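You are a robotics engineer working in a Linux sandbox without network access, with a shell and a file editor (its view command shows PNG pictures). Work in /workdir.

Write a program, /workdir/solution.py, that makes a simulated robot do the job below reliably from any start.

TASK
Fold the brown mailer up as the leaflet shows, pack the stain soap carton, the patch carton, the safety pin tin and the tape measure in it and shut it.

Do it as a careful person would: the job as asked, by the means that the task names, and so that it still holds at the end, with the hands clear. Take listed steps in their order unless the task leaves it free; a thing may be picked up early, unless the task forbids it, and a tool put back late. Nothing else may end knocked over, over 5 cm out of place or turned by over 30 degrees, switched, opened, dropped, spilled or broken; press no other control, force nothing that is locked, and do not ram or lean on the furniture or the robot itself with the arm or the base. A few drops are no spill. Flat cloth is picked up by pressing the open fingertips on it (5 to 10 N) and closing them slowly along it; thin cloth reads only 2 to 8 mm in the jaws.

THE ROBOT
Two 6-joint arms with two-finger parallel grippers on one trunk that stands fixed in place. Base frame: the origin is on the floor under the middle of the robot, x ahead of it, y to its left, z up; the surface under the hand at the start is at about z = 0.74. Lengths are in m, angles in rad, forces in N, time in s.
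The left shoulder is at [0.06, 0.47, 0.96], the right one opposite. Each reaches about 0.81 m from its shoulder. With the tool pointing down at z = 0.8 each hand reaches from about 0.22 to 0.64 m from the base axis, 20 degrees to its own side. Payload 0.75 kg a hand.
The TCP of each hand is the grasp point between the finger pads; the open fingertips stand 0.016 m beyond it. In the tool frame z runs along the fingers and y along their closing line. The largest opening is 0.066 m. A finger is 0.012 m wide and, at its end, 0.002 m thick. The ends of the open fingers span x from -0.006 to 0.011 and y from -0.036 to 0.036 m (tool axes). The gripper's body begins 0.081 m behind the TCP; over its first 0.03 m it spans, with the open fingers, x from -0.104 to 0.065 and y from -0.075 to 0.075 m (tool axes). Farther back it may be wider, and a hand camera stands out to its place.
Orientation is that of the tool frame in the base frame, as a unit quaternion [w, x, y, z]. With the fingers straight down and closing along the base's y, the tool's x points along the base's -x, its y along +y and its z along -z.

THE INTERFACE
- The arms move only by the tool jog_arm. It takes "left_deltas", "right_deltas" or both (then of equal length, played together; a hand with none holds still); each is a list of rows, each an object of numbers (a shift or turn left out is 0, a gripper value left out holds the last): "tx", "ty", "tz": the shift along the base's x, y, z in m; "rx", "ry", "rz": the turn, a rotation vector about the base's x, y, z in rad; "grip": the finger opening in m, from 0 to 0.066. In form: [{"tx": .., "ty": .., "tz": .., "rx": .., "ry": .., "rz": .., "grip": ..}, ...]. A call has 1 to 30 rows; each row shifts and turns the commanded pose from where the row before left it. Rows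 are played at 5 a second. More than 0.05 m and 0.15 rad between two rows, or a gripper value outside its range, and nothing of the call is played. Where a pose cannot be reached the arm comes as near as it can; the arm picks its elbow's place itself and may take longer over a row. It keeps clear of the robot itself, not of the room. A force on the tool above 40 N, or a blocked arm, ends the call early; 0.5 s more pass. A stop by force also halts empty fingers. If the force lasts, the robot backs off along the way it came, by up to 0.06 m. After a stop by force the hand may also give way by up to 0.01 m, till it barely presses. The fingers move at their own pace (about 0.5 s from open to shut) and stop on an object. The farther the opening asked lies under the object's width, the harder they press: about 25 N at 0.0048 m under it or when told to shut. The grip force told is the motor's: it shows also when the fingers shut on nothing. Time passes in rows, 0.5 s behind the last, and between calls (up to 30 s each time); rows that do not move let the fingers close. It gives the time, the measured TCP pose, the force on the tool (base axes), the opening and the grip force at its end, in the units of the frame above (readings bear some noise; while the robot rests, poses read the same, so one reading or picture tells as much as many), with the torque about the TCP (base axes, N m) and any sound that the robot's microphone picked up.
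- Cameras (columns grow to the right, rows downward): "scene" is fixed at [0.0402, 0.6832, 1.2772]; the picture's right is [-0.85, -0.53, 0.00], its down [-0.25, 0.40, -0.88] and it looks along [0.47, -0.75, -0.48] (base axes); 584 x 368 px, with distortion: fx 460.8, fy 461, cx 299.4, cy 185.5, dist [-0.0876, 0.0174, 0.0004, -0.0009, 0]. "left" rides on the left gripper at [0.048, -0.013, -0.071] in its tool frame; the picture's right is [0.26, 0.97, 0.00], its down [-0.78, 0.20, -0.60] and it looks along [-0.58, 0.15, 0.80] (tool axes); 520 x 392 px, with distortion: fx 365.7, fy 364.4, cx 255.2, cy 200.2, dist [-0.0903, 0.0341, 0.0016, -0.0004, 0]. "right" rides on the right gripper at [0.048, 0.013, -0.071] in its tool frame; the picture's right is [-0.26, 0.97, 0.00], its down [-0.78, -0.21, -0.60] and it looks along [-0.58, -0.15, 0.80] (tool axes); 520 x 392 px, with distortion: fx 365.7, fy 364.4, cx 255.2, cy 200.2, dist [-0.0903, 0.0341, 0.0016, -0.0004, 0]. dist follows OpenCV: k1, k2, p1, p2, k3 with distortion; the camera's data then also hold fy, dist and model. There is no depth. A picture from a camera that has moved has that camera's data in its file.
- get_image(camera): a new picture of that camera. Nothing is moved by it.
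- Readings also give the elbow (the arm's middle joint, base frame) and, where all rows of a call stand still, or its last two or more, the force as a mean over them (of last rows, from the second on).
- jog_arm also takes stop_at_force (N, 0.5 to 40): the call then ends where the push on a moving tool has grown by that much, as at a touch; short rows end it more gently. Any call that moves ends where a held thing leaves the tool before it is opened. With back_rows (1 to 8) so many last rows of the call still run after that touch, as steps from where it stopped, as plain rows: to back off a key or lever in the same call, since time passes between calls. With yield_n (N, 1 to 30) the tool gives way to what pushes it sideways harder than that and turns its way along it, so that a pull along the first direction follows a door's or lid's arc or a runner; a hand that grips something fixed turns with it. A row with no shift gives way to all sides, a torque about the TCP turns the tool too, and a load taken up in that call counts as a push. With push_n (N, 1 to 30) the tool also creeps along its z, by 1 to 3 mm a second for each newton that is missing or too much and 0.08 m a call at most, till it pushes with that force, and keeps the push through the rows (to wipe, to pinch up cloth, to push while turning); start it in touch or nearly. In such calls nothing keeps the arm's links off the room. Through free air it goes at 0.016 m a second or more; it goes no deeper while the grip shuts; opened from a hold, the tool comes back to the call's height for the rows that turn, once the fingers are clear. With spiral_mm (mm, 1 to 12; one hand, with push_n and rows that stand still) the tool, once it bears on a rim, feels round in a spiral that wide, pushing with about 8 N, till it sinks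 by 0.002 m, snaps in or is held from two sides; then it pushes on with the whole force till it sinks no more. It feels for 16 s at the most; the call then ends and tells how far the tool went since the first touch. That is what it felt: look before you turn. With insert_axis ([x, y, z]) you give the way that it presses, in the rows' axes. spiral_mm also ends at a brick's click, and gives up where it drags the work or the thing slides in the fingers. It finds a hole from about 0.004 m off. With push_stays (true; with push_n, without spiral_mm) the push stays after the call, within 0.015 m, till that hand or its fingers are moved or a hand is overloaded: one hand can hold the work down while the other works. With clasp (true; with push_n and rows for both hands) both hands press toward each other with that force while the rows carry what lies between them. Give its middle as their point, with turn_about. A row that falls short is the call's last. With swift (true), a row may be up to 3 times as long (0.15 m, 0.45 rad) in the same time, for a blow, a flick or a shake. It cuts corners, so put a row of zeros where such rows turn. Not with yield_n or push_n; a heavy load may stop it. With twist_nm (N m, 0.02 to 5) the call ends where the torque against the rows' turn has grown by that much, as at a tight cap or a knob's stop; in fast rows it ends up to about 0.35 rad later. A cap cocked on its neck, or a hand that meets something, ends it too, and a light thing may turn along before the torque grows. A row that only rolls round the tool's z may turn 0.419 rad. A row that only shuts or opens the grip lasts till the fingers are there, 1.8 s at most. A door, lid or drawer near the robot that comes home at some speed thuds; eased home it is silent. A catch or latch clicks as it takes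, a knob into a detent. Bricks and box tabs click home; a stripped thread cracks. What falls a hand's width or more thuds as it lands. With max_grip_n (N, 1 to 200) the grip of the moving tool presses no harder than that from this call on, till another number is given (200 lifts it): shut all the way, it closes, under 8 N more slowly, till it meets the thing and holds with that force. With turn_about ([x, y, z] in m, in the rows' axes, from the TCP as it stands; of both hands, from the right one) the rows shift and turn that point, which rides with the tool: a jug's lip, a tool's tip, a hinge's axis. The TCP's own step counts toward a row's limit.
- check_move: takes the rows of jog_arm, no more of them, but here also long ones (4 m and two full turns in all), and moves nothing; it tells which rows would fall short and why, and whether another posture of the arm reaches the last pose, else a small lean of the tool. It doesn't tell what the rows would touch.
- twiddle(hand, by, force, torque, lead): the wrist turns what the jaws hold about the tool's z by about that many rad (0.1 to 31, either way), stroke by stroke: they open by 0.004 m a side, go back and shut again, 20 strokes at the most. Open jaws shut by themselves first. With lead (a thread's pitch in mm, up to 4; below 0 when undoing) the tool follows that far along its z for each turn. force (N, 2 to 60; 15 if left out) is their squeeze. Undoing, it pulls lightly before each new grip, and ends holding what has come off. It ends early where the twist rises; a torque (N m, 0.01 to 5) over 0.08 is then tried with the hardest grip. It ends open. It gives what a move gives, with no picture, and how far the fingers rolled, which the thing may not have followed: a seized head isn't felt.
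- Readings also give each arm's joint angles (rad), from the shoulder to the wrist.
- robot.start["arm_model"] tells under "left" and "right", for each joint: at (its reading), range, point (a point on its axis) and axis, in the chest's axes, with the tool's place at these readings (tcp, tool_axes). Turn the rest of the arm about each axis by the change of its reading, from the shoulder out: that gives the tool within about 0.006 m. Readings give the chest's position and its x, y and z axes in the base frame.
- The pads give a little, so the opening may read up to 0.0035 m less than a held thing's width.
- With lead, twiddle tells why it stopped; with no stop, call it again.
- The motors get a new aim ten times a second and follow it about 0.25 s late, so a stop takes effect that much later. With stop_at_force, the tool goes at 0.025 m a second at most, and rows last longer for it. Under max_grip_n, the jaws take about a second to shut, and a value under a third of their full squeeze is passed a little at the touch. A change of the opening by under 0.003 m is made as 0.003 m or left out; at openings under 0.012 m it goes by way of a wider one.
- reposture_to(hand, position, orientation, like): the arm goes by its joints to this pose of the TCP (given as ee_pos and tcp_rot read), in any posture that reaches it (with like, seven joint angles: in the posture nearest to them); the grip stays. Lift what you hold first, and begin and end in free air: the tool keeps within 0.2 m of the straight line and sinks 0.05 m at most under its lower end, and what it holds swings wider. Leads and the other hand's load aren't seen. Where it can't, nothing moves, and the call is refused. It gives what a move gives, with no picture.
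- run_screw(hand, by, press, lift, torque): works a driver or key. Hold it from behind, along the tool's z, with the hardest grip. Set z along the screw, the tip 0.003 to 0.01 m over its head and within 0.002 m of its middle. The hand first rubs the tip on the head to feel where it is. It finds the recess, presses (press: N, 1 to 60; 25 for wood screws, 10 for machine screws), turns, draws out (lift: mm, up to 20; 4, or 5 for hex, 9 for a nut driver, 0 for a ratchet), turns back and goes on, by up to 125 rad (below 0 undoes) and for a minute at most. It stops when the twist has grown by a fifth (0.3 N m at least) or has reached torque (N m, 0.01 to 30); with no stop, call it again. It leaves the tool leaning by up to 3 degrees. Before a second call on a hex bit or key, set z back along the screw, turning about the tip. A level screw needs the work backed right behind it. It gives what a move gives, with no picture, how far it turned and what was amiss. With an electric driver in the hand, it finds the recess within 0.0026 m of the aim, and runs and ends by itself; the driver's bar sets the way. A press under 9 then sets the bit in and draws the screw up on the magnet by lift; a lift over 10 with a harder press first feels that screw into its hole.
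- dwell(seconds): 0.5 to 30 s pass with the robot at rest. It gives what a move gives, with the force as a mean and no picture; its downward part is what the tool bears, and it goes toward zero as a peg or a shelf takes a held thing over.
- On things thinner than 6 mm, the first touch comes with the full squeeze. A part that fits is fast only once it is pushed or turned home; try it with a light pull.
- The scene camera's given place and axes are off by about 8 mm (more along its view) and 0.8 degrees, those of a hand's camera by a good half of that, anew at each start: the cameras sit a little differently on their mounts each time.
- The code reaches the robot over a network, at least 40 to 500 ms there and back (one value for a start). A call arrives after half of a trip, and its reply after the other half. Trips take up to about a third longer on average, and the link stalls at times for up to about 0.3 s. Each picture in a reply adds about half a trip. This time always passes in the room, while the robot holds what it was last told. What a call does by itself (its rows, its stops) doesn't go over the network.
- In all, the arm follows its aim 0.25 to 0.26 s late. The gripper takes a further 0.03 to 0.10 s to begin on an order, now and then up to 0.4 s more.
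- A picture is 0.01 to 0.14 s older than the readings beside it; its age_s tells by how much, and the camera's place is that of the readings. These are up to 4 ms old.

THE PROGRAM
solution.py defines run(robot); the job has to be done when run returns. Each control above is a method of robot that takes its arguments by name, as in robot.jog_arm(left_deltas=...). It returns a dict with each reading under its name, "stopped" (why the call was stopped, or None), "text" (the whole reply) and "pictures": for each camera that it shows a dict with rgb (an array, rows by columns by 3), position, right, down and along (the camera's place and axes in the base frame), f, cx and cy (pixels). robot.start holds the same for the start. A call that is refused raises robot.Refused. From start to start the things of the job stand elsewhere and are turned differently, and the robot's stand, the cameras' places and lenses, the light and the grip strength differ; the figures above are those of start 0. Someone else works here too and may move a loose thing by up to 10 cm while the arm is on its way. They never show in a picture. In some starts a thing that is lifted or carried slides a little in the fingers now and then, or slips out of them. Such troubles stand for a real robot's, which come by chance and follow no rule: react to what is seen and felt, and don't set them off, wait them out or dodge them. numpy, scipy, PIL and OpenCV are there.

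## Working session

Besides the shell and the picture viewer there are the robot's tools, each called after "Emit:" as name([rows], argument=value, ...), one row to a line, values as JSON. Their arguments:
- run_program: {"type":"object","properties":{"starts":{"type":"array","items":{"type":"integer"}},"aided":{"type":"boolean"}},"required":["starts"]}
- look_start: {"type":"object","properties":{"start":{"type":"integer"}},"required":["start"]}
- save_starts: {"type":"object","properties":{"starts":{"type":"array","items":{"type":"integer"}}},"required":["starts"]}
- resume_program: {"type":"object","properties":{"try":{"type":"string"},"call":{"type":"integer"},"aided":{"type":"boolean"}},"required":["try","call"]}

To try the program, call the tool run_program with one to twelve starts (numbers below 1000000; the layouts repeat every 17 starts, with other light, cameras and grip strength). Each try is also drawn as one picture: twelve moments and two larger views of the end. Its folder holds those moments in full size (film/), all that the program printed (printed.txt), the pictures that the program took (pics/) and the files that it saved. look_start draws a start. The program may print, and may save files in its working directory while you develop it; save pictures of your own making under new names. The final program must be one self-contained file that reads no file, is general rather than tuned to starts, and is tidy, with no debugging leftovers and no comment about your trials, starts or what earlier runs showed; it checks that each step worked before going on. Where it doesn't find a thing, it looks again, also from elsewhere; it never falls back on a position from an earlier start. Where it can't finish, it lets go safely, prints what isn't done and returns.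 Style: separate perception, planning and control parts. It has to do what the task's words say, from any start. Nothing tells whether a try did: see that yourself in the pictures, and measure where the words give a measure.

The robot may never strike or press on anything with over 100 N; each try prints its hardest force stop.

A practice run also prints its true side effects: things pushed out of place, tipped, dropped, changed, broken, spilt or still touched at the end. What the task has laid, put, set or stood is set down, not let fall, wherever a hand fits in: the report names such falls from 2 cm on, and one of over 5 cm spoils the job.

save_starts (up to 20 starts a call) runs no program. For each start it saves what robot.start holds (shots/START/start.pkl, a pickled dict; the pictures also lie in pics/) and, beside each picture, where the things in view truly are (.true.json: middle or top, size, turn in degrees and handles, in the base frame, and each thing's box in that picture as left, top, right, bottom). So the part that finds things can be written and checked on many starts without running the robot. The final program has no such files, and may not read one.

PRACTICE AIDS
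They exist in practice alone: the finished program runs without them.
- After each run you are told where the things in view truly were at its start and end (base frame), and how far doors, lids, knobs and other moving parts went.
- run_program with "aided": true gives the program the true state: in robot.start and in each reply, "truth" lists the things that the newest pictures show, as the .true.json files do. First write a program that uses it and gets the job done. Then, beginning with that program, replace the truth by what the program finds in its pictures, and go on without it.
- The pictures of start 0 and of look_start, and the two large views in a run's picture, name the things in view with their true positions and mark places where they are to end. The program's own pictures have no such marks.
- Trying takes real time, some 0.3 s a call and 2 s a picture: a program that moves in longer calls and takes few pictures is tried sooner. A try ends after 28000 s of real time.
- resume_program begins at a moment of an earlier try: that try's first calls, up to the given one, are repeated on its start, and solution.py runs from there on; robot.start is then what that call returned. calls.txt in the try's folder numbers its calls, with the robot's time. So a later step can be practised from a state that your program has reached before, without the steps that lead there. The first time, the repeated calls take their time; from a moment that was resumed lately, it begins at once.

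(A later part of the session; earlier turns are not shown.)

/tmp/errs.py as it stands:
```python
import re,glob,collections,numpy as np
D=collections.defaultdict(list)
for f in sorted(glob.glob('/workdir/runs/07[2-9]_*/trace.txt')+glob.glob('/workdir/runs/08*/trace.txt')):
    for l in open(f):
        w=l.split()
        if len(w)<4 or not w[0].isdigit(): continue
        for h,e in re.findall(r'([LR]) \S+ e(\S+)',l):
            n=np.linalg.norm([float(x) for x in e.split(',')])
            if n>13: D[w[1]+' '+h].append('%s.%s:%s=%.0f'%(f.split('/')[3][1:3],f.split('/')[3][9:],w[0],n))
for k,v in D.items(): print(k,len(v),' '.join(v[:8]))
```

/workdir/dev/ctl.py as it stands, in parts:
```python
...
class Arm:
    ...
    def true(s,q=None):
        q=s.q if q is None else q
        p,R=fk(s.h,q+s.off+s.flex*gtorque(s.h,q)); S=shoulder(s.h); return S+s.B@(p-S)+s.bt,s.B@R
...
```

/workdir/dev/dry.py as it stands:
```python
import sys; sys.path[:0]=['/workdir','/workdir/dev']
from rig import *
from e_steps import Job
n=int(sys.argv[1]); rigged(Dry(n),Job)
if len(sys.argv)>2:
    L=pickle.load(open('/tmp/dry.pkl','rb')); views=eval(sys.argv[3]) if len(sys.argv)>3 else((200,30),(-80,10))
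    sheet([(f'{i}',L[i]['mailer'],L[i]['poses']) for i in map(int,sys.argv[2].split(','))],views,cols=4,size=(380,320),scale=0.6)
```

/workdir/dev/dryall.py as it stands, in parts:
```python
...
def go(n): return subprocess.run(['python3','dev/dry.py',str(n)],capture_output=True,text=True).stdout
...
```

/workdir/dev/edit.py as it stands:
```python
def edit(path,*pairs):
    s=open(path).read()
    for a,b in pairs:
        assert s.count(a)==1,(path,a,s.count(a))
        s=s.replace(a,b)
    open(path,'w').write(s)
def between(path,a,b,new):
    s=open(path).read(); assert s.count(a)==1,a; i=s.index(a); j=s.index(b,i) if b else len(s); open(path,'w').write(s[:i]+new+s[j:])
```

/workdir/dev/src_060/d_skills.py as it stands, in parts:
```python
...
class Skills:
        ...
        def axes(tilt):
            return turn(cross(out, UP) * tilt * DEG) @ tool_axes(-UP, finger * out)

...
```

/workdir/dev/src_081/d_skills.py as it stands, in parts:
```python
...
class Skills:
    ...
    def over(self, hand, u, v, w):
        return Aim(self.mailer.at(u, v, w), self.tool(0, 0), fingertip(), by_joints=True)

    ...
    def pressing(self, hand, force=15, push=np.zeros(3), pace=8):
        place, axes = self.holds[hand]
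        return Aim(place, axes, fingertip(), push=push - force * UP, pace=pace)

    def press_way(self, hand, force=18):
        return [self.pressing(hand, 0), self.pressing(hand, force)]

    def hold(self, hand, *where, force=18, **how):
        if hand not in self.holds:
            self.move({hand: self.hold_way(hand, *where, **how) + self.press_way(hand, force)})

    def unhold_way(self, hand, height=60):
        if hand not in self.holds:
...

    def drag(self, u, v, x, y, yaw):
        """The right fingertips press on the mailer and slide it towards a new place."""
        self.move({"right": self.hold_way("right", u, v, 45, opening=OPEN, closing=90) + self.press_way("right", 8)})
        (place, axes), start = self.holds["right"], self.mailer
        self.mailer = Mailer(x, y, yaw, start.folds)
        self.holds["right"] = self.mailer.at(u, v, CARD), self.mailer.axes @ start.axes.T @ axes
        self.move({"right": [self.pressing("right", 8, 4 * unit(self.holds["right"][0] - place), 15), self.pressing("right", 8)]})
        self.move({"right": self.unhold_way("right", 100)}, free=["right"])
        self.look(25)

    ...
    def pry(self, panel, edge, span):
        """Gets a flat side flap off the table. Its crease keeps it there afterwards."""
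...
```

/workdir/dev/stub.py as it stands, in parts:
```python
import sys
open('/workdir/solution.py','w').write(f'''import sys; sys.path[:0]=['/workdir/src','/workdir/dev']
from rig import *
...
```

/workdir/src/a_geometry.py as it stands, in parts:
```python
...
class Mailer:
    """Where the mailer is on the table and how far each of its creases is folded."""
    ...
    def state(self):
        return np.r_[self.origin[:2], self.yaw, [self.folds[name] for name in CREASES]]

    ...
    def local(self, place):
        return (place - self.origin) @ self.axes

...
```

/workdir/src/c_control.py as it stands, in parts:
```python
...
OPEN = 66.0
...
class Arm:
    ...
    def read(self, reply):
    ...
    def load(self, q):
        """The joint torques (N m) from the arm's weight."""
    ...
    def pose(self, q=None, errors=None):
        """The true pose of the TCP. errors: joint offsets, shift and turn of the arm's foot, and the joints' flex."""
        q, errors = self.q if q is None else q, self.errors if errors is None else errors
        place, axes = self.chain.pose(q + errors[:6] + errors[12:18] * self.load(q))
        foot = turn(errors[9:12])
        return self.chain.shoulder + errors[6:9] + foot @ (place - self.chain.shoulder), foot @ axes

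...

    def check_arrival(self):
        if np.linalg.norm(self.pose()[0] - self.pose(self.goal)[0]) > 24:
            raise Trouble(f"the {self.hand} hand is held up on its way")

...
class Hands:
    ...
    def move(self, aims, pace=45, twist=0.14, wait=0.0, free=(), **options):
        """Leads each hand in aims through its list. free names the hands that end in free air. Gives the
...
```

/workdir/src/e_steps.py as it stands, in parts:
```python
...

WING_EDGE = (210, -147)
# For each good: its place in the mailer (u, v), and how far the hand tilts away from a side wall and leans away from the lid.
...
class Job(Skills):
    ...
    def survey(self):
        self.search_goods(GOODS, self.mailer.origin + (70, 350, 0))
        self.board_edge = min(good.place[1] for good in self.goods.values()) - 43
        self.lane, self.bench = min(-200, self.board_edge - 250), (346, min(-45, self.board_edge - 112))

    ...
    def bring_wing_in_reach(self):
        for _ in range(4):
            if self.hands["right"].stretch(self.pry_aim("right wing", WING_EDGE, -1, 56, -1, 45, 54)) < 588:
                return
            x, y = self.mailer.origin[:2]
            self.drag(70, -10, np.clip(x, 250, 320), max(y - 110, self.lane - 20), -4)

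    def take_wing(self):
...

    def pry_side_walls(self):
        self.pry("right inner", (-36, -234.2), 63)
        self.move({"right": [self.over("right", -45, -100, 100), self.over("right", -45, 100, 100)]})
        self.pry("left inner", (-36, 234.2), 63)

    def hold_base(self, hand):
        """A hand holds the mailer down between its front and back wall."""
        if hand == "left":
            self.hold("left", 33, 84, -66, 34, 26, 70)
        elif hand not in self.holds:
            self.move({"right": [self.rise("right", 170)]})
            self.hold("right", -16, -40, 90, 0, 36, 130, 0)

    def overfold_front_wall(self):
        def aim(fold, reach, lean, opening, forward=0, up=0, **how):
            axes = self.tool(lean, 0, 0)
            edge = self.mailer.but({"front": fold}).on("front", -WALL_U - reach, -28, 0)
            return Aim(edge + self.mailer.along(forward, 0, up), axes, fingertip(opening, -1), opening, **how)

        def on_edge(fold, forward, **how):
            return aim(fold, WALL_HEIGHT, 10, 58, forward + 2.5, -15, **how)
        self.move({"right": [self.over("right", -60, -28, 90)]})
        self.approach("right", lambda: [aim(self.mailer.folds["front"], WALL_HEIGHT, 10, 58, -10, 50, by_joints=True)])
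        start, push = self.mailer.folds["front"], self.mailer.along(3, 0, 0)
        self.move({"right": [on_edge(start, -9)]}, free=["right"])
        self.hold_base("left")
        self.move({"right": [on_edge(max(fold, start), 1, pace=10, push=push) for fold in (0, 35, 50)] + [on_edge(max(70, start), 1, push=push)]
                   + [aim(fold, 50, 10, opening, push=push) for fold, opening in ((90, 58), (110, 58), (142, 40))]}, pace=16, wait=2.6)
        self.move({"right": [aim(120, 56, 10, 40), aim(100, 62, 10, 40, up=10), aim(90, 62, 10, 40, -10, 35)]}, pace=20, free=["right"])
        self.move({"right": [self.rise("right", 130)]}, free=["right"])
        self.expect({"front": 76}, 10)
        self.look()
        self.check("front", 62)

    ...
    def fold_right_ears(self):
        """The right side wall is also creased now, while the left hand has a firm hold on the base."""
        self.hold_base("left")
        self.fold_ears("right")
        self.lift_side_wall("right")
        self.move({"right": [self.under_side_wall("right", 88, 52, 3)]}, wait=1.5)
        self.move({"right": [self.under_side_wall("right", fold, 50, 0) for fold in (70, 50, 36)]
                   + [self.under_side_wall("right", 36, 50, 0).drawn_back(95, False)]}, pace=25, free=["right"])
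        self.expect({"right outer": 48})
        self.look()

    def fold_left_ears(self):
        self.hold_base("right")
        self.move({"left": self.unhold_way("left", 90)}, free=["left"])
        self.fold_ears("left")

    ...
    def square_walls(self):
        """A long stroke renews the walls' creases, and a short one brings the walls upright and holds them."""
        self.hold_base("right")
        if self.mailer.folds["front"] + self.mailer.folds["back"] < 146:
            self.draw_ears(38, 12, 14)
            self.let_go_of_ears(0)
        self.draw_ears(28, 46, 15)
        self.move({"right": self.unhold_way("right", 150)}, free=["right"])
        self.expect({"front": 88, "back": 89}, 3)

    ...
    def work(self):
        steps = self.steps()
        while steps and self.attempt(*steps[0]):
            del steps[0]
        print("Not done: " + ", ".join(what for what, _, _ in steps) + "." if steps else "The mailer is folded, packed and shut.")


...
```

View /tmp/m.png

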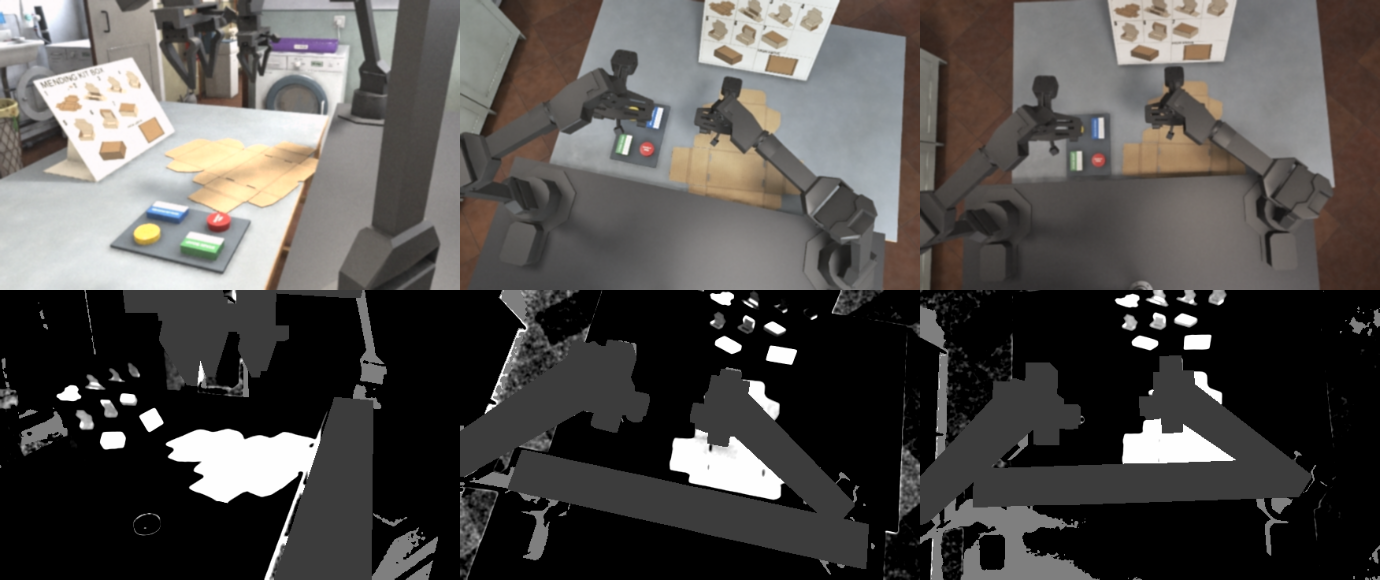

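Emit:
run_program(starts=[110,1005,1023,1047], aided=true)

```text
start 110: the program ran to its end; ended at 631 s after 382 calls; force stops 0; side effects: none; picture: runs/088_start110/film.png
truly, at the start (base frame, m): brown mailer middle [0.344, -0.15, 0.741], turned -108.0 degrees; stain soap carton middle [0.353, 0.232, 0.757], turned 0.0 degrees; brown mailer inside top [0.348, -0.152, 0.743], turned -108.0 degrees; patch carton middle [0.475, 0.148, 0.756], turned 0.0 degrees; safety pin tin middle [0.353, 0.148, 0.757], turned -90.0 degrees; tape measure middle [0.477, 0.232, 0.756], turned 0.0 degrees; brown mailer left outer wall middle [0.386, -0.022, 0.741], turned to 0.0 degrees (shut 90.0, open 0.0); brown mailer front wall middle [0.251, -0.12, 0.741], turned to 0.0 degrees (shut 90.0, open 0.0); brown mailer left front ear middle [0.293, 0.003, 0.741], turned to -0.0 degrees (shut 90.0, open 0.0); brown mailer left wall top middle [0.397, 0.011, 0.741], turned to 0.0 degrees (shut 90.0, open 0.0); brown mailer back wall middle [0.437, -0.181, 0.741], turned to -0.0 degrees (shut 90.0, open 0.0); brown mailer left back ear middle [0.476, -0.057, 0.741], turned to 0.0 degrees (shut 90.0, open 0.0); brown mailer left inner wall middle [0.408, 0.044, 0.741], turned to 0.0 degrees (shut 90.0, open 0.0); brown mailer right outer wall middle [0.302, -0.279, 0.741], turned to 0.0 degrees (shut 90.0, open 0.0); brown mailer right front ear middle [0.212, -0.244, 0.741], turned to -0.0 degrees (shut 90.0, open 0.0); goods board middle [0.415, 0.19, 0.744], turned -90.0 degrees
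truly, at the end (base frame, m): brown mailer right wall top middle [0.354, -0.141, 0.805], turned to 82.3 degrees (shut 90.0, open 0.0); brown mailer left wall top middle [0.352, 0.06, 0.805], turned to 80.8 degrees (shut 90.0, open 0.0); brown mailer right outer wall middle [0.354, -0.144, 0.773], turned to 89.6 degrees (shut 90.0, open 0.0); brown mailer left outer wall middle [0.352, 0.063, 0.773], turned to 89.6 degrees (shut 90.0, open 0.0); brown mailer right lid wing middle [0.353, -0.133, 0.779], turned to 89.0 degrees (shut 90.0, open 0.0); goods board middle [0.415, 0.19, 0.744], turned -90.0 degrees; brown mailer right inner wall middle [0.354, -0.137, 0.774], turned to 97.0 degrees (shut 90.0, open 0.0); brown mailer left lid wing middle [0.352, 0.052, 0.779], turned to 89.0 degrees (shut 90.0, open 0.0); brown mailer left inner wall middle [0.352, 0.056, 0.775], turned to 98.5 degrees (shut 90.0, open 0.0); brown mailer lid middle [0.353, -0.041, 0.802], turned to 91.0 degrees (shut 90.0, open 0.0); brown mailer front wall middle [0.286, -0.041, 0.773], turned to 89.3 degrees (shut 90.0, open 0.0); brown mailer tuck flap middle [0.289, -0.041, 0.772], turned to 88.6 degrees (shut 90.0, open 0.0); brown mailer back wall middle [0.419, -0.04, 0.773], turned to 91.0 degrees (shut 90.0, open 0.0)
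truly, parts that move: brown mailer left outer wall turns from 90 (shut) to 0 (open) degrees: 0 at the start, -0.1 to 90.4 on the way, 89.6 at the end; brown mailer front wall turns from 90 (shut) to 0 (open) degrees: 0 at the start, 0 to 136.6 on the way, 89.3 at the end; brown mailer left front ear turns from 90 (shut) to 0 (open) degrees: -0 at the start, -4 to 157.4 on the way, 89.6 at the end; brown mailer left wall top turns from 90 (shut) to 0 (open) degrees: 0 at the start, -1.5 to 98.2 on the way, 80.8 at the end; brown mailer back wall turns from 90 (shut) to 0 (open) degrees: -0 at the start, -0 to 92 on the way, 91 at the end; brown mailer left back ear turns from 90 (shut) to 0 (open) degrees: 0 at the start, -11.6 to 144.7 on the way, 89.6 at the end; brown mailer left inner wall turns from 90 (shut) to 0 (open) degrees: 0 at the start, 0 to 107.9 on the way, 98.5 at the end; brown mailer right outer wall turns from 90 (shut) to 0 (open) degrees: 0 at the start, -0.1 to 90.4 on the way, 89.6 at the end
The mailer is folded, packed and shut.
done

start 1005: the program ran to its end; ended at 531 s after 374 calls; force stops 0; side effects: none; picture: runs/088_start1005/film.png
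truly, at the start (base frame, m): brown mailer middle [0.296, -0.13, 0.741], turned -85.0 degrees; stain soap carton middle [0.303, 0.282, 0.757], turned 0.0 degrees; brown mailer inside top [0.3, -0.13, 0.743], turned -85.0 degrees; patch carton middle [0.425, 0.198, 0.756], turned 0.0 degrees; safety pin tin middle [0.303, 0.198, 0.757], turned -90.0 degrees; tape measure middle [0.427, 0.282, 0.756], turned 0.0 degrees; brown mailer left back ear middle [0.38, 0.008, 0.741], turned to 0.0 degrees (shut 90.0, open 0.0); brown mailer back wall middle [0.394, -0.121, 0.741], turned to -0.0 degrees (shut 90.0, open 0.0); brown mailer left outer wall middle [0.283, 0.004, 0.741], turned to 0.0 degrees (shut 90.0, open 0.0); brown mailer left wall top middle [0.28, 0.039, 0.741], turned to 0.0 degrees (shut 90.0, open 0.0); brown mailer left inner wall middle [0.277, 0.073, 0.741], turned to 0.0 degrees (shut 90.0, open 0.0); brown mailer left lid wing middle [0.48, 0.003, 0.741], turned to 0.0 degrees (shut 90.0, open 0.0); brown mailer lid middle [0.49, -0.112, 0.741], turned to 0.0 degrees (shut 90.0, open 0.0); brown mailer left front ear middle [0.187, -0.01, 0.741], turned to -0.0 degrees (shut 90.0, open 0.0); brown mailer front wall middle [0.199, -0.139, 0.741], turned to 0.0 degrees (shut 90.0, open 0.0); brown mailer right back ear middle [0.404, -0.25, 0.741], turned to 0.0 degrees (shut 90.0, open 0.0)
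truly, at the end (base frame, m): brown mailer right wall top middle [0.352, -0.141, 0.805], turned to 82.2 degrees (shut 90.0, open 0.0); brown mailer left wall top middle [0.351, 0.059, 0.805], turned to 80.5 degrees (shut 90.0, open 0.0); goods board middle [0.365, 0.24, 0.744], turned -90.0 degrees; brown mailer right outer wall middle [0.352, -0.144, 0.773], turned to 89.6 degrees (shut 90.0, open 0.0); brown mailer left outer wall middle [0.351, 0.063, 0.773], turned to 89.6 degrees (shut 90.0, open 0.0); brown mailer right lid wing middle [0.351, -0.133, 0.779], turned to 89.0 degrees (shut 90.0, open 0.0); brown mailer right inner wall middle [0.352, -0.137, 0.774], turned to 97.1 degrees (shut 90.0, open 0.0); brown mailer left lid wing middle [0.351, 0.052, 0.779], turned to 89.0 degrees (shut 90.0, open 0.0); brown mailer left inner wall middle [0.351, 0.056, 0.775], turned to 98.8 degrees (shut 90.0, open 0.0); brown mailer lid middle [0.352, -0.041, 0.802], turned to 90.9 degrees (shut 90.0, open 0.0); brown mailer front wall middle [0.285, -0.041, 0.773], turned to 89.2 degrees (shut 90.0, open 0.0); brown mailer tuck flap middle [0.288, -0.041, 0.772], turned to 88.7 degrees (shut 90.0, open 0.0); brown mailer back wall middle [0.417, -0.041, 0.773], turned to 91.1 degrees (shut 90.0, open 0.0)
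truly, parts that move: brown mailer left back ear turns from 90 (shut) to 0 (open) degrees: 0 at the start, -13.4 to 161.6 on the way, 89.6 at the end; brown mailer back wall turns from 90 (shut) to 0 (open) degrees: -0 at the start, -0.1 to 91.2 on the way, 91.1 at the end; brown mailer left outer wall turns from 90 (shut) to 0 (open) degrees: 0 at the start, -0.1 to 90.4 on the way, 89.6 at the end; brown mailer left wall top turns from 90 (shut) to 0 (open) degrees: 0 at the start, -0.5 to 96.9 on the way, 80.5 at the end; brown mailer left inner wall turns from 90 (shut) to 0 (open) degrees: 0 at the start, 0 to 111 on the way, 98.8 at the end; brown mailer left lid wing turns from 90 (shut) to 0 (open) degrees: 0 at the start, -8.5 to 95 on the way, 89 at the end; brown mailer lid turns from 90 (shut) to 0 (open) degrees: 0 at the start, -6.8 to 90.9 on the way, 90.9 at the end; brown mailer left front ear turns from 90 (shut) to 0 (open) degrees: -0 at the start, -17 to 159.1 on the way, 89.6 at the end
The mailer is folded, packed and shut.
done

start 1023: the program ran to its end; ended at 579 s after 372 calls; force stops 0; side effects: none; picture: runs/088_start1023/film.png
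truly, at the start (base frame, m): brown mailer middle [0.238, -0.178, 0.741], turned -94.0 degrees; stain soap carton middle [0.253, 0.232, 0.757], turned 0.0 degrees; brown mailer inside top [0.242, -0.178, 0.743], turned -94.0 degrees; patch carton middle [0.375, 0.148, 0.756], turned 0.0 degrees; safety pin tin middle [0.253, 0.148, 0.757], turned -90.0 degrees; tape measure middle [0.377, 0.232, 0.756], turned 0.0 degrees; brown mailer back wall middle [0.336, -0.184, 0.741], turned to -0.0 degrees (shut 90.0, open 0.0); brown mailer left back ear middle [0.343, -0.054, 0.741], turned to 0.0 degrees (shut 90.0, open 0.0); brown mailer lid middle [0.432, -0.19, 0.741], turned to 0.0 degrees (shut 90.0, open 0.0); brown mailer left lid wing middle [0.441, -0.075, 0.741], turned to 0.0 degrees (shut 90.0, open 0.0); brown mailer left outer wall middle [0.247, -0.043, 0.741], turned to 0.0 degrees (shut 90.0, open 0.0); brown mailer left wall top middle [0.249, -0.008, 0.741], turned to 0.0 degrees (shut 90.0, open 0.0); brown mailer left inner wall middle [0.251, 0.026, 0.741], turned to 0.0 degrees (shut 90.0, open 0.0); goods board middle [0.315, 0.19, 0.744], turned -90.0 degrees; brown mailer right back ear middle [0.326, -0.313, 0.741], turned to 0.0 degrees (shut 90.0, open 0.0); brown mailer right lid wing middle [0.426, -0.306, 0.741], turned to 0.0 degrees (shut 90.0, open 0.0)
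truly, at the end (base frame, m): brown mailer right wall top middle [0.359, -0.145, 0.805], turned to 80.8 degrees (shut 90.0, open 0.0); brown mailer left wall top middle [0.36, 0.056, 0.805], turned to 80.5 degrees (shut 90.0, open 0.0); goods board middle [0.315, 0.19, 0.744], turned -90.0 degrees; brown mailer right outer wall middle [0.359, -0.148, 0.773], turned to 89.6 degrees (shut 90.0, open 0.0); brown mailer right lid wing middle [0.359, -0.137, 0.779], turned to 89.0 degrees (shut 90.0, open 0.0); brown mailer right inner wall middle [0.359, -0.141, 0.775], turned to 98.5 degrees (shut 90.0, open 0.0); brown mailer left outer wall middle [0.36, 0.059, 0.773], turned to 89.6 degrees (shut 90.0, open 0.0); brown mailer left lid wing middle [0.359, 0.048, 0.779], turned to 89.0 degrees (shut 90.0, open 0.0); brown mailer left inner wall middle [0.36, 0.052, 0.775], turned to 98.8 degrees (shut 90.0, open 0.0); brown mailer lid middle [0.36, -0.044, 0.802], turned to 90.9 degrees (shut 90.0, open 0.0); brown mailer front wall middle [0.292, -0.044, 0.773], turned to 89.2 degrees (shut 90.0, open 0.0); brown mailer tuck flap middle [0.295, -0.044, 0.772], turned to 88.7 degrees (shut 90.0, open 0.0); brown mailer back wall middle [0.425, -0.045, 0.773], turned to 91.1 degrees (shut 90.0, open 0.0); mailer leaflet middle [0.725, -0.144, 0.873], turned -90.0 degrees
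truly, parts that move: brown mailer back wall turns from 90 (shut) to 0 (open) degrees: -0 at the start, -0 to 91.2 on the way, 91.1 at the end; brown mailer left back ear turns from 90 (shut) to 0 (open) degrees: 0 at the start, -12 to 164.7 on the way, 89.6 at the end; brown mailer lid turns from 90 (shut) to 0 (open) degrees: 0 at the start, -2.4 to 90.9 on the way, 90.9 at the end; brown mailer left lid wing turns from 90 (shut) to 0 (open) degrees: 0 at the start, -14.7 to 95.3 on the way, 89 at the end; brown mailer left outer wall turns from 90 (shut) to 0 (open) degrees: 0 at the start, -0.1 to 90.4 on the way, 89.6 at the end; brown mailer left wall top turns from 90 (shut) to 0 (open) degrees: 0 at the start, -1.6 to 98.2 on the way, 80.5 at the end; brown mailer left inner wall turns from 90 (shut) to 0 (open) degrees: 0 at the start, 0 to 109.1 on the way, 98.8 at the end; brown mailer right back ear turns from 90 (shut) to 0 (open) degrees: 0 at the start, -12 to 156.8 on the way, 89.6 at the end
The mailer is folded, packed and shut.
done

start 1047: the program ran to its end; ended at 493 s after 343 calls; force stops 0; side effects: none; picture: runs/088_start1047/film.png
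truly, at the start (base frame, m): brown mailer middle [0.287, -0.244, 0.741], turned -102.0 degrees; stain soap carton middle [0.303, 0.132, 0.757], turned 0.0 degrees; brown mailer inside top [0.291, -0.244, 0.743], turned -102.0 degrees; patch carton middle [0.425, 0.048, 0.756], turned 0.0 degrees; safety pin tin middle [0.303, 0.048, 0.757], turned -90.0 degrees; tape measure middle [0.427, 0.132, 0.756], turned 0.0 degrees; goods board middle [0.365, 0.09, 0.744], turned -90.0 degrees; brown mailer left inner wall middle [0.33, -0.044, 0.741], turned to 0.0 degrees (shut 90.0, open 0.0); brown mailer left wall top middle [0.323, -0.078, 0.741], turned to 0.0 degrees (shut 90.0, open 0.0); brown mailer back wall middle [0.383, -0.264, 0.741], turned to -0.0 degrees (shut 90.0, open 0.0); brown mailer left outer wall middle [0.316, -0.112, 0.741], turned to 0.0 degrees (shut 90.0, open 0.0); brown mailer lid middle [0.477, -0.285, 0.741], turned to 0.0 degrees (shut 90.0, open 0.0); brown mailer right back ear middle [0.354, -0.391, 0.741], turned to 0.0 degrees (shut 90.0, open 0.0); brown mailer left front ear middle [0.22, -0.096, 0.741], turned to -0.0 degrees (shut 90.0, open 0.0); brown mailer right lid wing middle [0.455, -0.398, 0.741], turned to 0.0 degrees (shut 90.0, open 0.0); brown mailer left back ear middle [0.409, -0.137, 0.741], turned to 0.0 degrees (shut 90.0, open 0.0)
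truly, at the end (base frame, m): brown mailer middle [0.636, -0.144, 0.741], turned -74.0 degrees; stain soap carton middle [0.296, 0.103, 0.757], turned 0.0 degrees; brown mailer inside top [0.639, -0.143, 0.743], turned -74.0 degrees; patch carton middle [0.425, 0.036, 0.756], turned 12.0 degrees; safety pin tin middle [0.296, 0.021, 0.757], turned -90.0 degrees; tape measure middle [0.421, 0.108, 0.756], turned 0.0 degrees; brown mailer left lid wing middle [0.713, -0.002, 0.863], turned to 1.3 degrees (shut 90.0, open 0.0); brown mailer right inner wall middle [0.69, -0.339, 0.753], turned to 20.2 degrees (shut 90.0, open 0.0); brown mailer left inner wall middle [0.581, 0.05, 0.755], turned to 21.8 degrees (shut 90.0, open 0.0); brown mailer right front ear middle [0.58, -0.295, 0.753], turned to 0.2 degrees (shut 90.0, open 0.0); brown mailer right wall top middle [0.681, -0.308, 0.742], turned to 0.9 degrees (shut 90.0, open 0.0); brown mailer left wall top middle [0.59, 0.02, 0.742], turned to 0.9 degrees (shut 90.0, open 0.0); brown mailer left back ear middle [0.676, 0.002, 0.769], turned to -0.8 degrees (shut 90.0, open 0.0); brown mailer right outer wall middle [0.672, -0.274, 0.742], turned to 0.0 degrees (shut 90.0, open 0.0); brown mailer left outer wall middle [0.599, -0.014, 0.742], turned to 0.6 degrees (shut 90.0, open 0.0); brown mailer right lid wing middle [0.777, -0.225, 0.862], turned to -2.8 degrees (shut 90.0, open 0.0)
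truly, parts that move: brown mailer left inner wall turns from 90 (shut) to 0 (open) degrees: 0 at the start, 0 to 49.8 on the way, 21.8 at the end; brown mailer left wall top turns from 90 (shut) to 0 (open) degrees: 0 at the start, -2.6 to 1.3 on the way, 0.9 at the end; brown mailer back wall turns from 90 (shut) to 0 (open) degrees: -0 at the start, -0 to 80.5 on the way, 68.5 at the end; brown mailer left outer wall turns from 90 (shut) to 0 (open) degrees: 0 at the start, -0.1 to 1.8 on the way, 0.6 at the end; brown mailer lid turns from 90 (shut) to 0 (open) degrees: 0 at the start, -5.8 to 8.6 on the way, 0.8 at the end; brown mailer right back ear turns from 90 (shut) to 0 (open) degrees: 0 at the start, -1 to 0.7 on the way, -1 at the end; brown mailer left front ear turns from 90 (shut) to 0 (open) degrees: -0 at the start, -1.6 to 0.6 on the way, -0.9 at the end; brown mailer right lid wing turns from 90 (shut) to 0 (open) degrees: 0 at the start, -11.6 to 46.5 on the way, -2.8 at the end
Trying to lift the side flaps: the crease of the left inner part stands at 0 degrees
Trying to fold up the front wall: the crease of the front part stands at 27 degrees
Trying to fold up the front wall: the crease of the front part stands at 24 degrees
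Trying to fold up the front wall: the crease of the front part stands at 43 degrees
Trying to fold in the right ears: the right hand cannot reach [ 652. -400.  864.]
Trying to fold in the right ears: the left hand cannot reach [641. -43. 768.]
Trying to fold in the right ears: the left hand cannot reach [642. -44. 768.]
Trying to fold in the right ears: the left hand cannot reach [643. -44. 768.]
Not done: fold in the right ears, fold in the left ears, roll over the right wall, roll over the left wall, pack the patch carton, pack the tape measure, pack the safety pin tin, pack the stain soap carton, shut the mailer.
done
```

```bash
cd /workdir && awk '/== calibrate/,/== overfold_front_wall/' runs/088_start1047/trace.txt | cut -c1-165 | head -150; grep gauge runs/088_start*/trace.txt
```

```text
== calibrate: call 42 t=55 @295,-241,-12.1 
43 search_good L -69,345,257 e-0,1,1 F-5,3,-2 o66  
44   goods sta:311,132,748 saf:312,49,748 tap:433,133,748 pat:432,49,748
== survey: call 44 t=64 @295,-241,-12.1 
45 pry_once R 207,-120,78 e-3,-0,-1 F-4,-2,1 o60  
48   look rw=-2 [317 0.96] 
49 pry_once R 210,-119,4 e0,1,2 F-1,-0,16 o60  
50 pry_once R 210,-119,3 e-0,0,-0 F1,-0,16 o60  
51 pry_once R 209,-120,1 e-1,-3,-0 F-2,-1,14 o56 g6  
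52 pry_once R 210,-113,22 e1,-1,-0 F2,-3,12 o50 g10  
53 pry_once R 211,-120,20 e2,1,1 F4,2,-3 o66  
54 pry_once R 210,-122,78 e1,-0,-0 F-1,0,-3 o66  
57   look @296,-239,-11.8 rw=17 [294 0.95] drw=-3
58 take_wing R 211,-153,57 e1,-0,1 F0,1,1 o56  
61   look lw=-0 rw=19 [446 0.94] 
62 take_wing R 211,-119,27 e1,0,1 F-3,-0,3 o2  
63 raise_lid R 211,-121,27 e1,-2,1 F-5,0,3 o2  
66   look @297,-242,-0.3 lw=1 rw=36 [357 0.96] d-2,-1,-0.1 drw=-4
67 raise_lid L -12,60,3 e-2,0,-0 F-1,3,19 o50  
68 raise_lid R 77,-132,144 e2,-3,-1 F4,-1,-6 o2  
69 raise_lid R 169,-132,102 e0,-3,0 F-2,-1,2 o2  
70 raise_lid L -24,97,61 e-1,0,-2 F3,-6,-3 o50  
71 raise_lid R 166,-126,101 e-3,2,-0 F-5,1,3 o2  
74   look @385,-239,0.5 B=40 L=2 rbe=1 rw=10 [385 0.95] 
== raise_lid: call 74 t=106 @385,-239,0.5 B=40 L=2 lfe=1 lw=1 rbe=1 rw=10
75 crease_fron L -102,40,3 e2,-0,0 F2,-5,18 o20  
76 crease_fron R -0,-130,247 e2,-1,-1 F4,-3,-5 o2  
77 crease_fron R 103,-129,194 e-1,0,1 F-4,1,1 o2  
78 crease_fron L -105,114,94 e0,1,1 F3,-6,-1 o20  
79 crease_fron R 175,-129,97 e1,-0,-0 F-6,1,2 o2  
82   look @386,-235,0.6 F=23 B=38 [330 0.92] 
== crease_front_wall: call 82 t=119 @386,-235,0.6 F=23 B=38 L=1 lw=1 rbe=1 rw=9
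83 overfold_ba L -30,159,4 e0,-1,1 F-2,6,22 o36  
84 overfold_ba R -56,-133,75 F2,-5,6 o2  
85 overfold_ba R -57,-133,75 e2,-5,3 F2,-4,6 o2  
86 overfold_ba R 89,-133,143 e2,-5,1 F-2,0,2 o2  
87 overfold_ba R 91,-191,142 e-1,-3,-0 F-5,2,2 o40  
88 overfold_ba L -25,330,228 e-0,-2,-1 F1,1,-2 o66 | R -34,-198,101 e1,2,1 F4,-0,-1 o40  
91   look @384,-236,0.8 B=79 L=-0 lw=2 rbe=-0 rw=-4 [552 0.96] d-1,-2,-0.0 
== overfold_back_wall: call 91 t=142 @384,-236,0.8 F=23 B=79 T=-1 lw=2 rw=-4
92 pry_once R -35,-202,80 e1,2,-0 F1,0,2 o66  
95   look  [568 0.95] d-1,-2,-0.0 
96 pry_once R -37,-203,3 e-0,1,-2 F1,1,4 o66  
97 pry_once R -36,-204,6 e0,-0,2 F-2,-0,24 o66  
98 pry_once R -37,-205,2 e-0,-4,-0 F0,-2,15 o62 g5  
99 pry_once R -39,-192,20 e-2,4,-4 F-0,-1,6 o47  
100 pry_once R -37,-203,19 e0,1,0 F2,3,-3 o66  
101 pry_once R -38,-204,79 e-1,0,1 F-1,-1,-3 o66  
104   look @385,-234,0.0 B=78 [557 0.95] d-1,-2,-0.0 
105 pry_once R -34,-206,81 e2,1,1 F4,1,-1 o66  
108   look  [567 0.94] d-1,-2,-0.1 
109 pry_once R -38,-207,3 e-2,-0,-2 F1,1,6 o66  
110 pry_once R -40,-207,3 e-2,0,0 F-2,0,19 o66  
111 pry_once R -40,-207,1 e-2,-3,-0 F-1,-1,16 o62 g8  
112 pry_once R -39,-197,25 e2,0,1 F-0,-1,21 o61 g9  
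113 pry_once R -39,-205,18 e1,-0,0 F2,1,-2 o66  
114 pry_once R -42,-206,78 e-2,-2,1 F-1,-1,-3 o66  
117   look @385,-236,-0.7 ri=19 [549 0.95] d-1,-2,-0.1 
118 pry_side_wa R -49,103,98 e-4,3,-2 F-3,-4,1 o66  
119 pry_once R -36,204,78 e0,-0,-1 F-4,-5,0 o66  
122   look @385,-234,-0.6 li=0 [414 0.94] 
123 pry_once R -35,207,5 e1,2,1 F1,-1,15 o66  
124 pry_once R -34,207,9 e1,-0,5 F-3,-4,18 o66  
125 pry_once R -36,212,4 e-1,7,-1 F4,6,11 o49  
126 pry_once R -36,205,19 e-0,0,-2 F4,3,9 o45  
127 pry_once R -40,217,19 e-3,1,0 F-3,-3,2 o66  
128 pry_once R -39,215,78 e-3,-1,-0 F-0,-0,-2 o66  
131   look @384,-237,-0.0  [450 0.92] 
132 pry_once R -36,208,77 e-0,1,-0 F-4,-6,1 o66  
135   look  [422 0.91] 
136 pry_once R -35,208,5 e1,1,1 F0,-2,15 o65  
137 pry_once R -35,209,9 e0,0,4 F-4,-6,18 o65  
138 pry_once R -36,213,4 e-1,8,-0 F4,6,11 o47 g2  
139 pry_once R -36,206,17 e-0,-0,-2 F4,5,8 o43  
140 pry_once R -35,221,19 e1,2,-0 F-3,-4,1 o66  
141 pry_once R -36,221,77 e0,2,-1 F-0,-1,-2 o66  
144   look @384,-240,0.3  [442 0.93] 
145 pry_once R -35,211,76 e1,2,-1 F-3,-6,-0 o66  
148   look  [412 0.92] 
149 pry_once R -35,211,4 e1,1,1 F-0,-2,14 o66  
150 pry_once R -35,211,8 e1,0,5 F-3,-5,19 o66  
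151 pry_once R -37,214,4 e-1,7,-0 F4,7,10 o48 g2  
152 pry_once R -38,205,17 e-1,-2,-2 F2,3,10 o42  
153 pry_once R -37,220,18 e0,1,-0 F-1,-3,1 o66  
154 pry_once R -37,221,76 e0,2,-1 F0,-0,-2 o66  
157   look @383,-249,0.8  [452 0.93] 
158 pry_once R -36,212,77 e-0,1,0 F-3,-6,0 o66  
161   look  [424 0.92] 
162 pry_once R -36,214,4 e0,2,1 F2,2,15 o66  
163 pry_once R -35,214,9 e1,-1,5 F-3,-4,18 o66  
164 pry_once R -38,216,4 e-2,7,-0 F4,6,10 o46 g2  
165 pry_once R -39,209,16 e-1,-0,-3 F3,4,9 o39  
166 pry_once R -39,223,19 e-1,1,1 F-2,-4,0 o66  
167 pry_once R -39,226,76 e-1,3,-2 F0,-0,-3 o66  
170   look @382,-260,1.1  [454 0.92] 
171 pry_once R -36,214,78 e-0,-0,0 F-3,-5,1 o66  
174   look  [433 0.91] 
175 pry_once R -35,216,5 e1,2,1 F1,-1,12 o65  
176 pry_once R -35,217,9 e0,0,5 F-2,-3,18 o65  
177 pry_once R -38,217,4 e-2,8,-0 F4,6,10 o47 g2  
178 pry_once R -40,209,16 e-2,-2,-3 F2,4,8 o38  
179 pry_once R -37,223,19 e0,-1,0 F-3,-4,1 o66  
180 pry_once R -38,223,78 e-0,-0,0 F0,-1,-2 o66  
183   look @382,-274,1.7  [449 0.92] 
183 TROUBLE the crease of the left inner part stands at 0 degrees
184 let_go L -14,366,244 e-0,-0,-1 F0,-1,-3 o66  
185 let_go L -14,366,244 e-0,-0,-1 F-0,-1,-2 o66  
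186 let_go L -14,366,244 e-0,-0,0 F0,-0,-1 o66  
187 let_go L -22,333,228 e-3,-1,-1 F-2,4,-2 o66  
188 let_go R -34,238,87 e-1,-0,-0 F0,-1,-2 o66  
189 let_go R -34,210,151 e0,3,1 F4,3,-0 o66  
190 let_go R -34,210,201 e-0,0,1 F1,0,-2 o66  
191 let_go R -37,-333,231 e1,-2,2 F4,-3,-0 o66  
194   look @380,-274,1.6 F=23 li=-1 lw=2 rfe=1 ro=3 ri=13 [734 0.96] d-2,0,0.0 dro=3 dri=-7
195 pry_side_wa R -48,100,100 e-3,0,0 F-4,-3,0 o66  
196 pry_once R -37,204,80 e-1,-0,0 F-4,-5,0 o66  
199   look @382,-274,1.7  [414 0.92] 
200 pry_once R -37,205,1 e-1,0,-2 F1,2,14 o66  
201 pry_once R -38,202,1 e-1,-3,0 F-1,-2,14 o66  
202 pry_once R -38,202,0 e-1,-0,1 F-0,-1,18 o61 g6  
203 pry_once R -39,190,19 e-0,-3,-4 F2,3,6 o48  
204 pry_once R -39,202,19 e-0,1,1 F-2,-3,-0 o66  
205 pry_once R -40,202,78 e-2,1,2 F-1,-0,-3 o66  
208   look @382,-274,2.7 li=3 [433 0.97] 
209 pry_once R -35,204,79 e1,0,0 F-3,-5,0 o66  
212   look lt=1 li=1 [413 0.96] dli=-3
213 pry_once R -39,203,2 e-3,-1,-5 F3,2,12 o66  
214 pry_once R -41,200,1 e-2,-3,-1 F-2,-4,15 o66  
215 pry_once R -41,204,-1 e-2,3,-0 F1,1,17 o58 g9  
216 pry_once R -41,194,26 e0,-1,5 F-2,-5,23 o58 g8  
217 pry_once R -42,204,19 e-1,-0,2 F-1,-2,1 o66  
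218 pry_once R -43,203,76 e-1,-1,-0 F-0,0,-2 o66  
221   look @380,-275,2.4 li=20 [404 0.96] 
== pry_side_walls: call 221 t=290 @380,-275,2.4 F=22 B=75 lfe=1 li=20 lw=3 ro=3 ri=13 rw=-3
222 overfold_fr R -59,-24,93 e1,3,3 F3,2,-1 o66  
223 overfold_fr R -105,-28,79 e2,-0,0 F3,2,-1 o58  
226   look @381,-277,2.3 ro=2 rt=2 ri=14 [514 0.98] d0,-2,0.0 dri=-6
227 overfold_fr R -102,-27,16 e1,1,1 F-1,1,2 o58  
228 hold_base L 33,98,22 F-0,3,4 o26  
229 hold_base L 30,103,7 e-3,19,1 F0,1,1 o26  
230 overfold_fr L 29,102,6 e-5,18,1 F0,0,2 o26 | R -4,-28,40 e5,-0,3 F-3,-1,1 o40  
231 overfold_fr L 29,102,6 e-5,18,1 F-0,1,4 o26 | R -58,-31,104 e0,-3,2 F3,2,-2 o40  
232 overfold_fr L 29,102,6 e-5,18,1 F-1,2,4 o26 | R -61,-32,129 e-3,-2,-1 F-1,1,-3 o40  
235   look @422,-266,14.2 F=27 B=73 lo=-0 lt=-2 li=17 ri=15 [399 0.98] d-2,-1,-0.1 dF=4 dli=3 dro=3 drt=3 dri=-5
235 TROUBLE the crease of the front part stands at 27 degrees
236 let_go R -111,-19,136 e-2,-0,-1 F-0,1,-2 o54  
237 let_go R -122,-18,205 e-0,-2,-1 F-0,-1,-3 o54  
238 let_go R -121,-18,205 e0,0,0 F1,0,-1 o54  
239 let_go R -99,-296,227 F-3,3,-0 o66  
240 let_go R -105,-315,230 e1,1,0 F-3,3,-1 o66  
runs/088_start1005/trace.txt:gauge [ 4.2 -0.  -0.2]
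runs/088_start1023/trace.txt:gauge [-4.4  3.8 -0.1]
runs/088_start1047/trace.txt:gauge [7.2 3.2 0. ]
runs/088_start110/trace.txt:gauge [-1.9 -4.7 -0.5]
```

```bash
cd /workdir && python - <<'E'
import json,glob,re,os
for f in glob.glob('shots/10/pics/*.true.json'):
    j=json.load(open(f)); j=j if isinstance(j,list) else j.get('things',j)
    for t in j:
        if 'board' in t['name']: print(t['centre'],t['size'])
B=[190,290,240,190,140,140,140,140,190,190,90,140,190,290,140,190,140]
for f in sorted(glob.glob('runs/07[239]*/trace.txt')+glob.glob('runs/08*/trace.txt')):
    n=int(f.split('start')[1].split('/')[0]); s=open(f).read()
    if B[n%17]>140 or 'gauge' not in s: continue
    g=float(re.search(r'gauge \[\s*\S+\s+(\S+)',s)[1]); out=[]
    for k in ('raise_lid','crease_front_wall','overfold_back_wall','pry_side_walls','overfold_front_wall','fold_left_ears','close_right_side'):
        m=re.search('== '+k+r'.*?@(\S+)',s)
        if m: out.append(m[1])
    print(f[5:-10],B[n%17],'g%.0f'%g,' '.join(out), 'pries',len(re.findall(r'pry_once R -\d+,2\d\d,7\d',s))//2)
E
```

```text
[0.365, 0.09, 0.744] [0.17, 0.24, 0.008]
[0.365, 0.09, 0.744] [0.17, 0.24, 0.008]
[0.365, 0.09, 0.744] [0.17, 0.24, 0.008]
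072_start11 140 g3 387,-199,0.5 389,-199,0.5 383,-200,-1.5 381,-198,-3.0 381,-198,-3.1 387,-201,-0.8 385,-198,-1.1 pries 1
072_start5 140 g0 383,-199,1.7 382,-196,2.1 382,-196,2.5 385,-197,3.2 385,-198,3.1 393,-200,5.3 391,-198,5.2 pries 1
072_start6 140 g-1 384,-198,1.8 384,-193,1.8 384,-188,2.5 385,-188,0.9 385,-189,0.8 395,-192,4.8 392,-189,4.6 pries 0
073_start24 140 g-2 383,-199,1.4 381,-194,1.5 382,-193,2.5 381,-195,0.8 384,-197,2.4 385,-198,2.1 385,-198,2.4 pries 1
073_start27 90 g2 384,-245,1.1 378,-241,0.9 379,-242,1.7 382,-241,1.4 387,-243,3.8 389,-244,3.8 386,-242,3.5 pries 1
073_start31 140 g-5 389,-201,0.0 389,-200,0.0 387,-201,-0.1 387,-197,-2.5 390,-200,-0.2 393,-201,-0.6 pries 1
073_start33 140 g2 380,-199,1.5 376,-197,1.8 374,-196,1.9 373,-193,0.3 379,-195,3.0 382,-197,1.4 380,-195,1.2 pries 0
079_start44 90 g3 383,-243,0.9 383,-240,0.8 381,-238,0.8 382,-236,0.5 386,-238,2.4 pries 1
081_start55 140 g0 383,-196,2.0 383,-191,2.9 383,-186,3.9 384,-184,5.3 391,-186,8.2 396,-189,6.0 394,-186,6.4 pries 0
088_start1047 90 g3 385,-239,0.5 386,-235,0.6 384,-236,0.8 380,-275,2.4 575,-173,26.0 pries 6
```

```bash
cd /workdir && cat > /tmp/e.py <<'E'
import sys; sys.path.insert(0,'/workdir/dev')
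from edit import *
between('src/d_skills.py','    def drag(self, u, v, x, y, yaw):','        self.move({"right": [self.pressing("right", 8, 4 *','''    def drag(self, x, y, yaw):
        """The right fingertips, which hold the mailer down, slide it towards a new place and let go."""
        (place, axes), start = self.holds["right"], self.mailer
        self.mailer = Mailer(x, y, yaw, start.folds)
        self.holds["right"] = self.mailer.at(*start.local(place)), self.mailer.axes @ start.axes.T @ axes
''')
edit('src/d_skills.py',
('''self.press_way(hand, force)})
''','''self.press_way(hand, force)})
            self.hands[hand].check_arrival(17)
'''))
edit('src/c_control.py',
('''    def check_arrival(self):
        if np.linalg.norm(self.pose()[0] - self.pose(self.goal)[0]) > 24:''','''    def check_arrival(self, slack=24):
        if np.linalg.norm(self.pose()[0] - self.pose(self.goal)[0]) > slack:'''))
edit('src/e_steps.py',
('''            self.drag(70, -10, np.clip(x, 250, 320), max(y - 110, self.lane - 20), -4)
''','''            self.hold("right", 70, -10, 45, opening=OPEN, closing=90, force=8)
            self.drag(np.clip(x, 250, 320), max(y - 110, self.lane - 20), -4)
'''),
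("min(-200, self.board_edge - 250)","min(-206, self.board_edge - 250)"),
('''    def pry_side_walls(self):
        self.pry("right inner", (-36, -234.2), 63)
        self.move({"right": [self.over("right", -45, -100, 100), self.over("right", -45, 100, 100)]})
        self.pry("left inner", (-36, 234.2), 63)

''','''    def keep_lane(self, gap=-np.inf):
        """Unless it is held, the mailer is brought back to where both hands reach it, with a gap to the goods' board."""
        for _ in range(3):
            x, y, yaw = self.mailer.state[:3]
            in_lane = abs(x - 385) < 25 and min(self.lane - 9, -250) < y < -175 and abs(yaw) < 10
            if self.holds or in_lane and self.mailer.at(*FLAP_EDGE)[1] + gap < self.board_edge:
                return
            self.hold_base("right", 8)
            self.drag(385, self.lane - 2, 0)

    def pry_side_walls(self):
        self.keep_lane()
        self.pry("right inner", FLAP_EDGE * (1, -1), 63)
        if self.mailer.folds["left inner"] < 12:
            self.keep_lane(gap=13)
            self.move({"right": [self.over("right", -45, -100, 100), self.over("right", -45, 100, 100)]})
            self.pry("left inner", FLAP_EDGE, 63)

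'''),
("WING_EDGE = (210, -147)","WING_EDGE, FLAP_EDGE = np.array([210, -147]), np.array([-36, 234.2])"),
('''    def hold_base(self, hand):''','''    def hold_base(self, hand, force=18):'''),
('''self.hold("left", 33, 84, -66, 34, 26, 70)''','''self.hold("left", 33, 84, -66, 34, 26, 70, force=force)'''),
('''self.hold("right", -16, -40, 90, 0, 36, 130, 0)''','''self.hold("right", -16, -40, 90, 0, 36, 130, 0, force=force)'''),
('''        self.move({"right": [self.over("right", -60, -28, 90)]})
''','''        self.keep_lane()
        self.move({"right": [self.over("right", -60, -28, 90)]})
'''),
('''firm hold on the base."""
''','''firm hold on the base."""
        self.keep_lane()
'''),
('''    def fold_left_ears(self):
''','''    def fold_left_ears(self):
        self.keep_lane()
'''),
('''holds them."""
        self.hold_base("right")
''','''holds them."""
        self.keep_lane()
        self.hold_base("right")
'''))
E
python /tmp/e.py; sed -i 's/if n>13/if n>8 and w[1] in ("hold_base","hold_rim","raise_lid","crease_fron","overfold_ba","bend_tuck","drag")/' /tmp/errs.py; python /tmp/errs.py | cut -c1-200; python dev/dryall.py 1 10 | head -1; cat > /tmp/x.py <<'E'
def script(job,rig):
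    job.work()
E
python dev/stub.py "run='88.1047',mark='overfold_back_wall'"
```

```text
raise_lid R 2 72.6:65=8 81.55:68=8
overfold_ba R 6 72.6:82=8 73.20:85=9 73.25:86=8 73.27:86=10 81.55:85=11 88.110:86=8
hold_rim L 1 83.55:305=10
hold_base L 3 88.1047:229=19 88.1047:280=15 88.1047:305=12
1 ok 81; 10 ok 81; 
```

```bash
cd /workdir && cat > /tmp/e.py <<'E'
import sys; sys.path.insert(0,'/workdir/dev')
from edit import *
edit('src/e_steps.py',
('''    def hold_base(self, hand, force=18):''','''    def hold_base(self, hand):'''),
('''34, 26, 70, force=force)''','''34, 26, 70)'''),
('''130, 0, force=force)''','''130, 0)'''),
('''self.hold_base("right", 8)''','''self.hold_base("right")'''))
E
python /tmp/e.py; python dev/dry.py 10 | tail -1
```

```text
done
```

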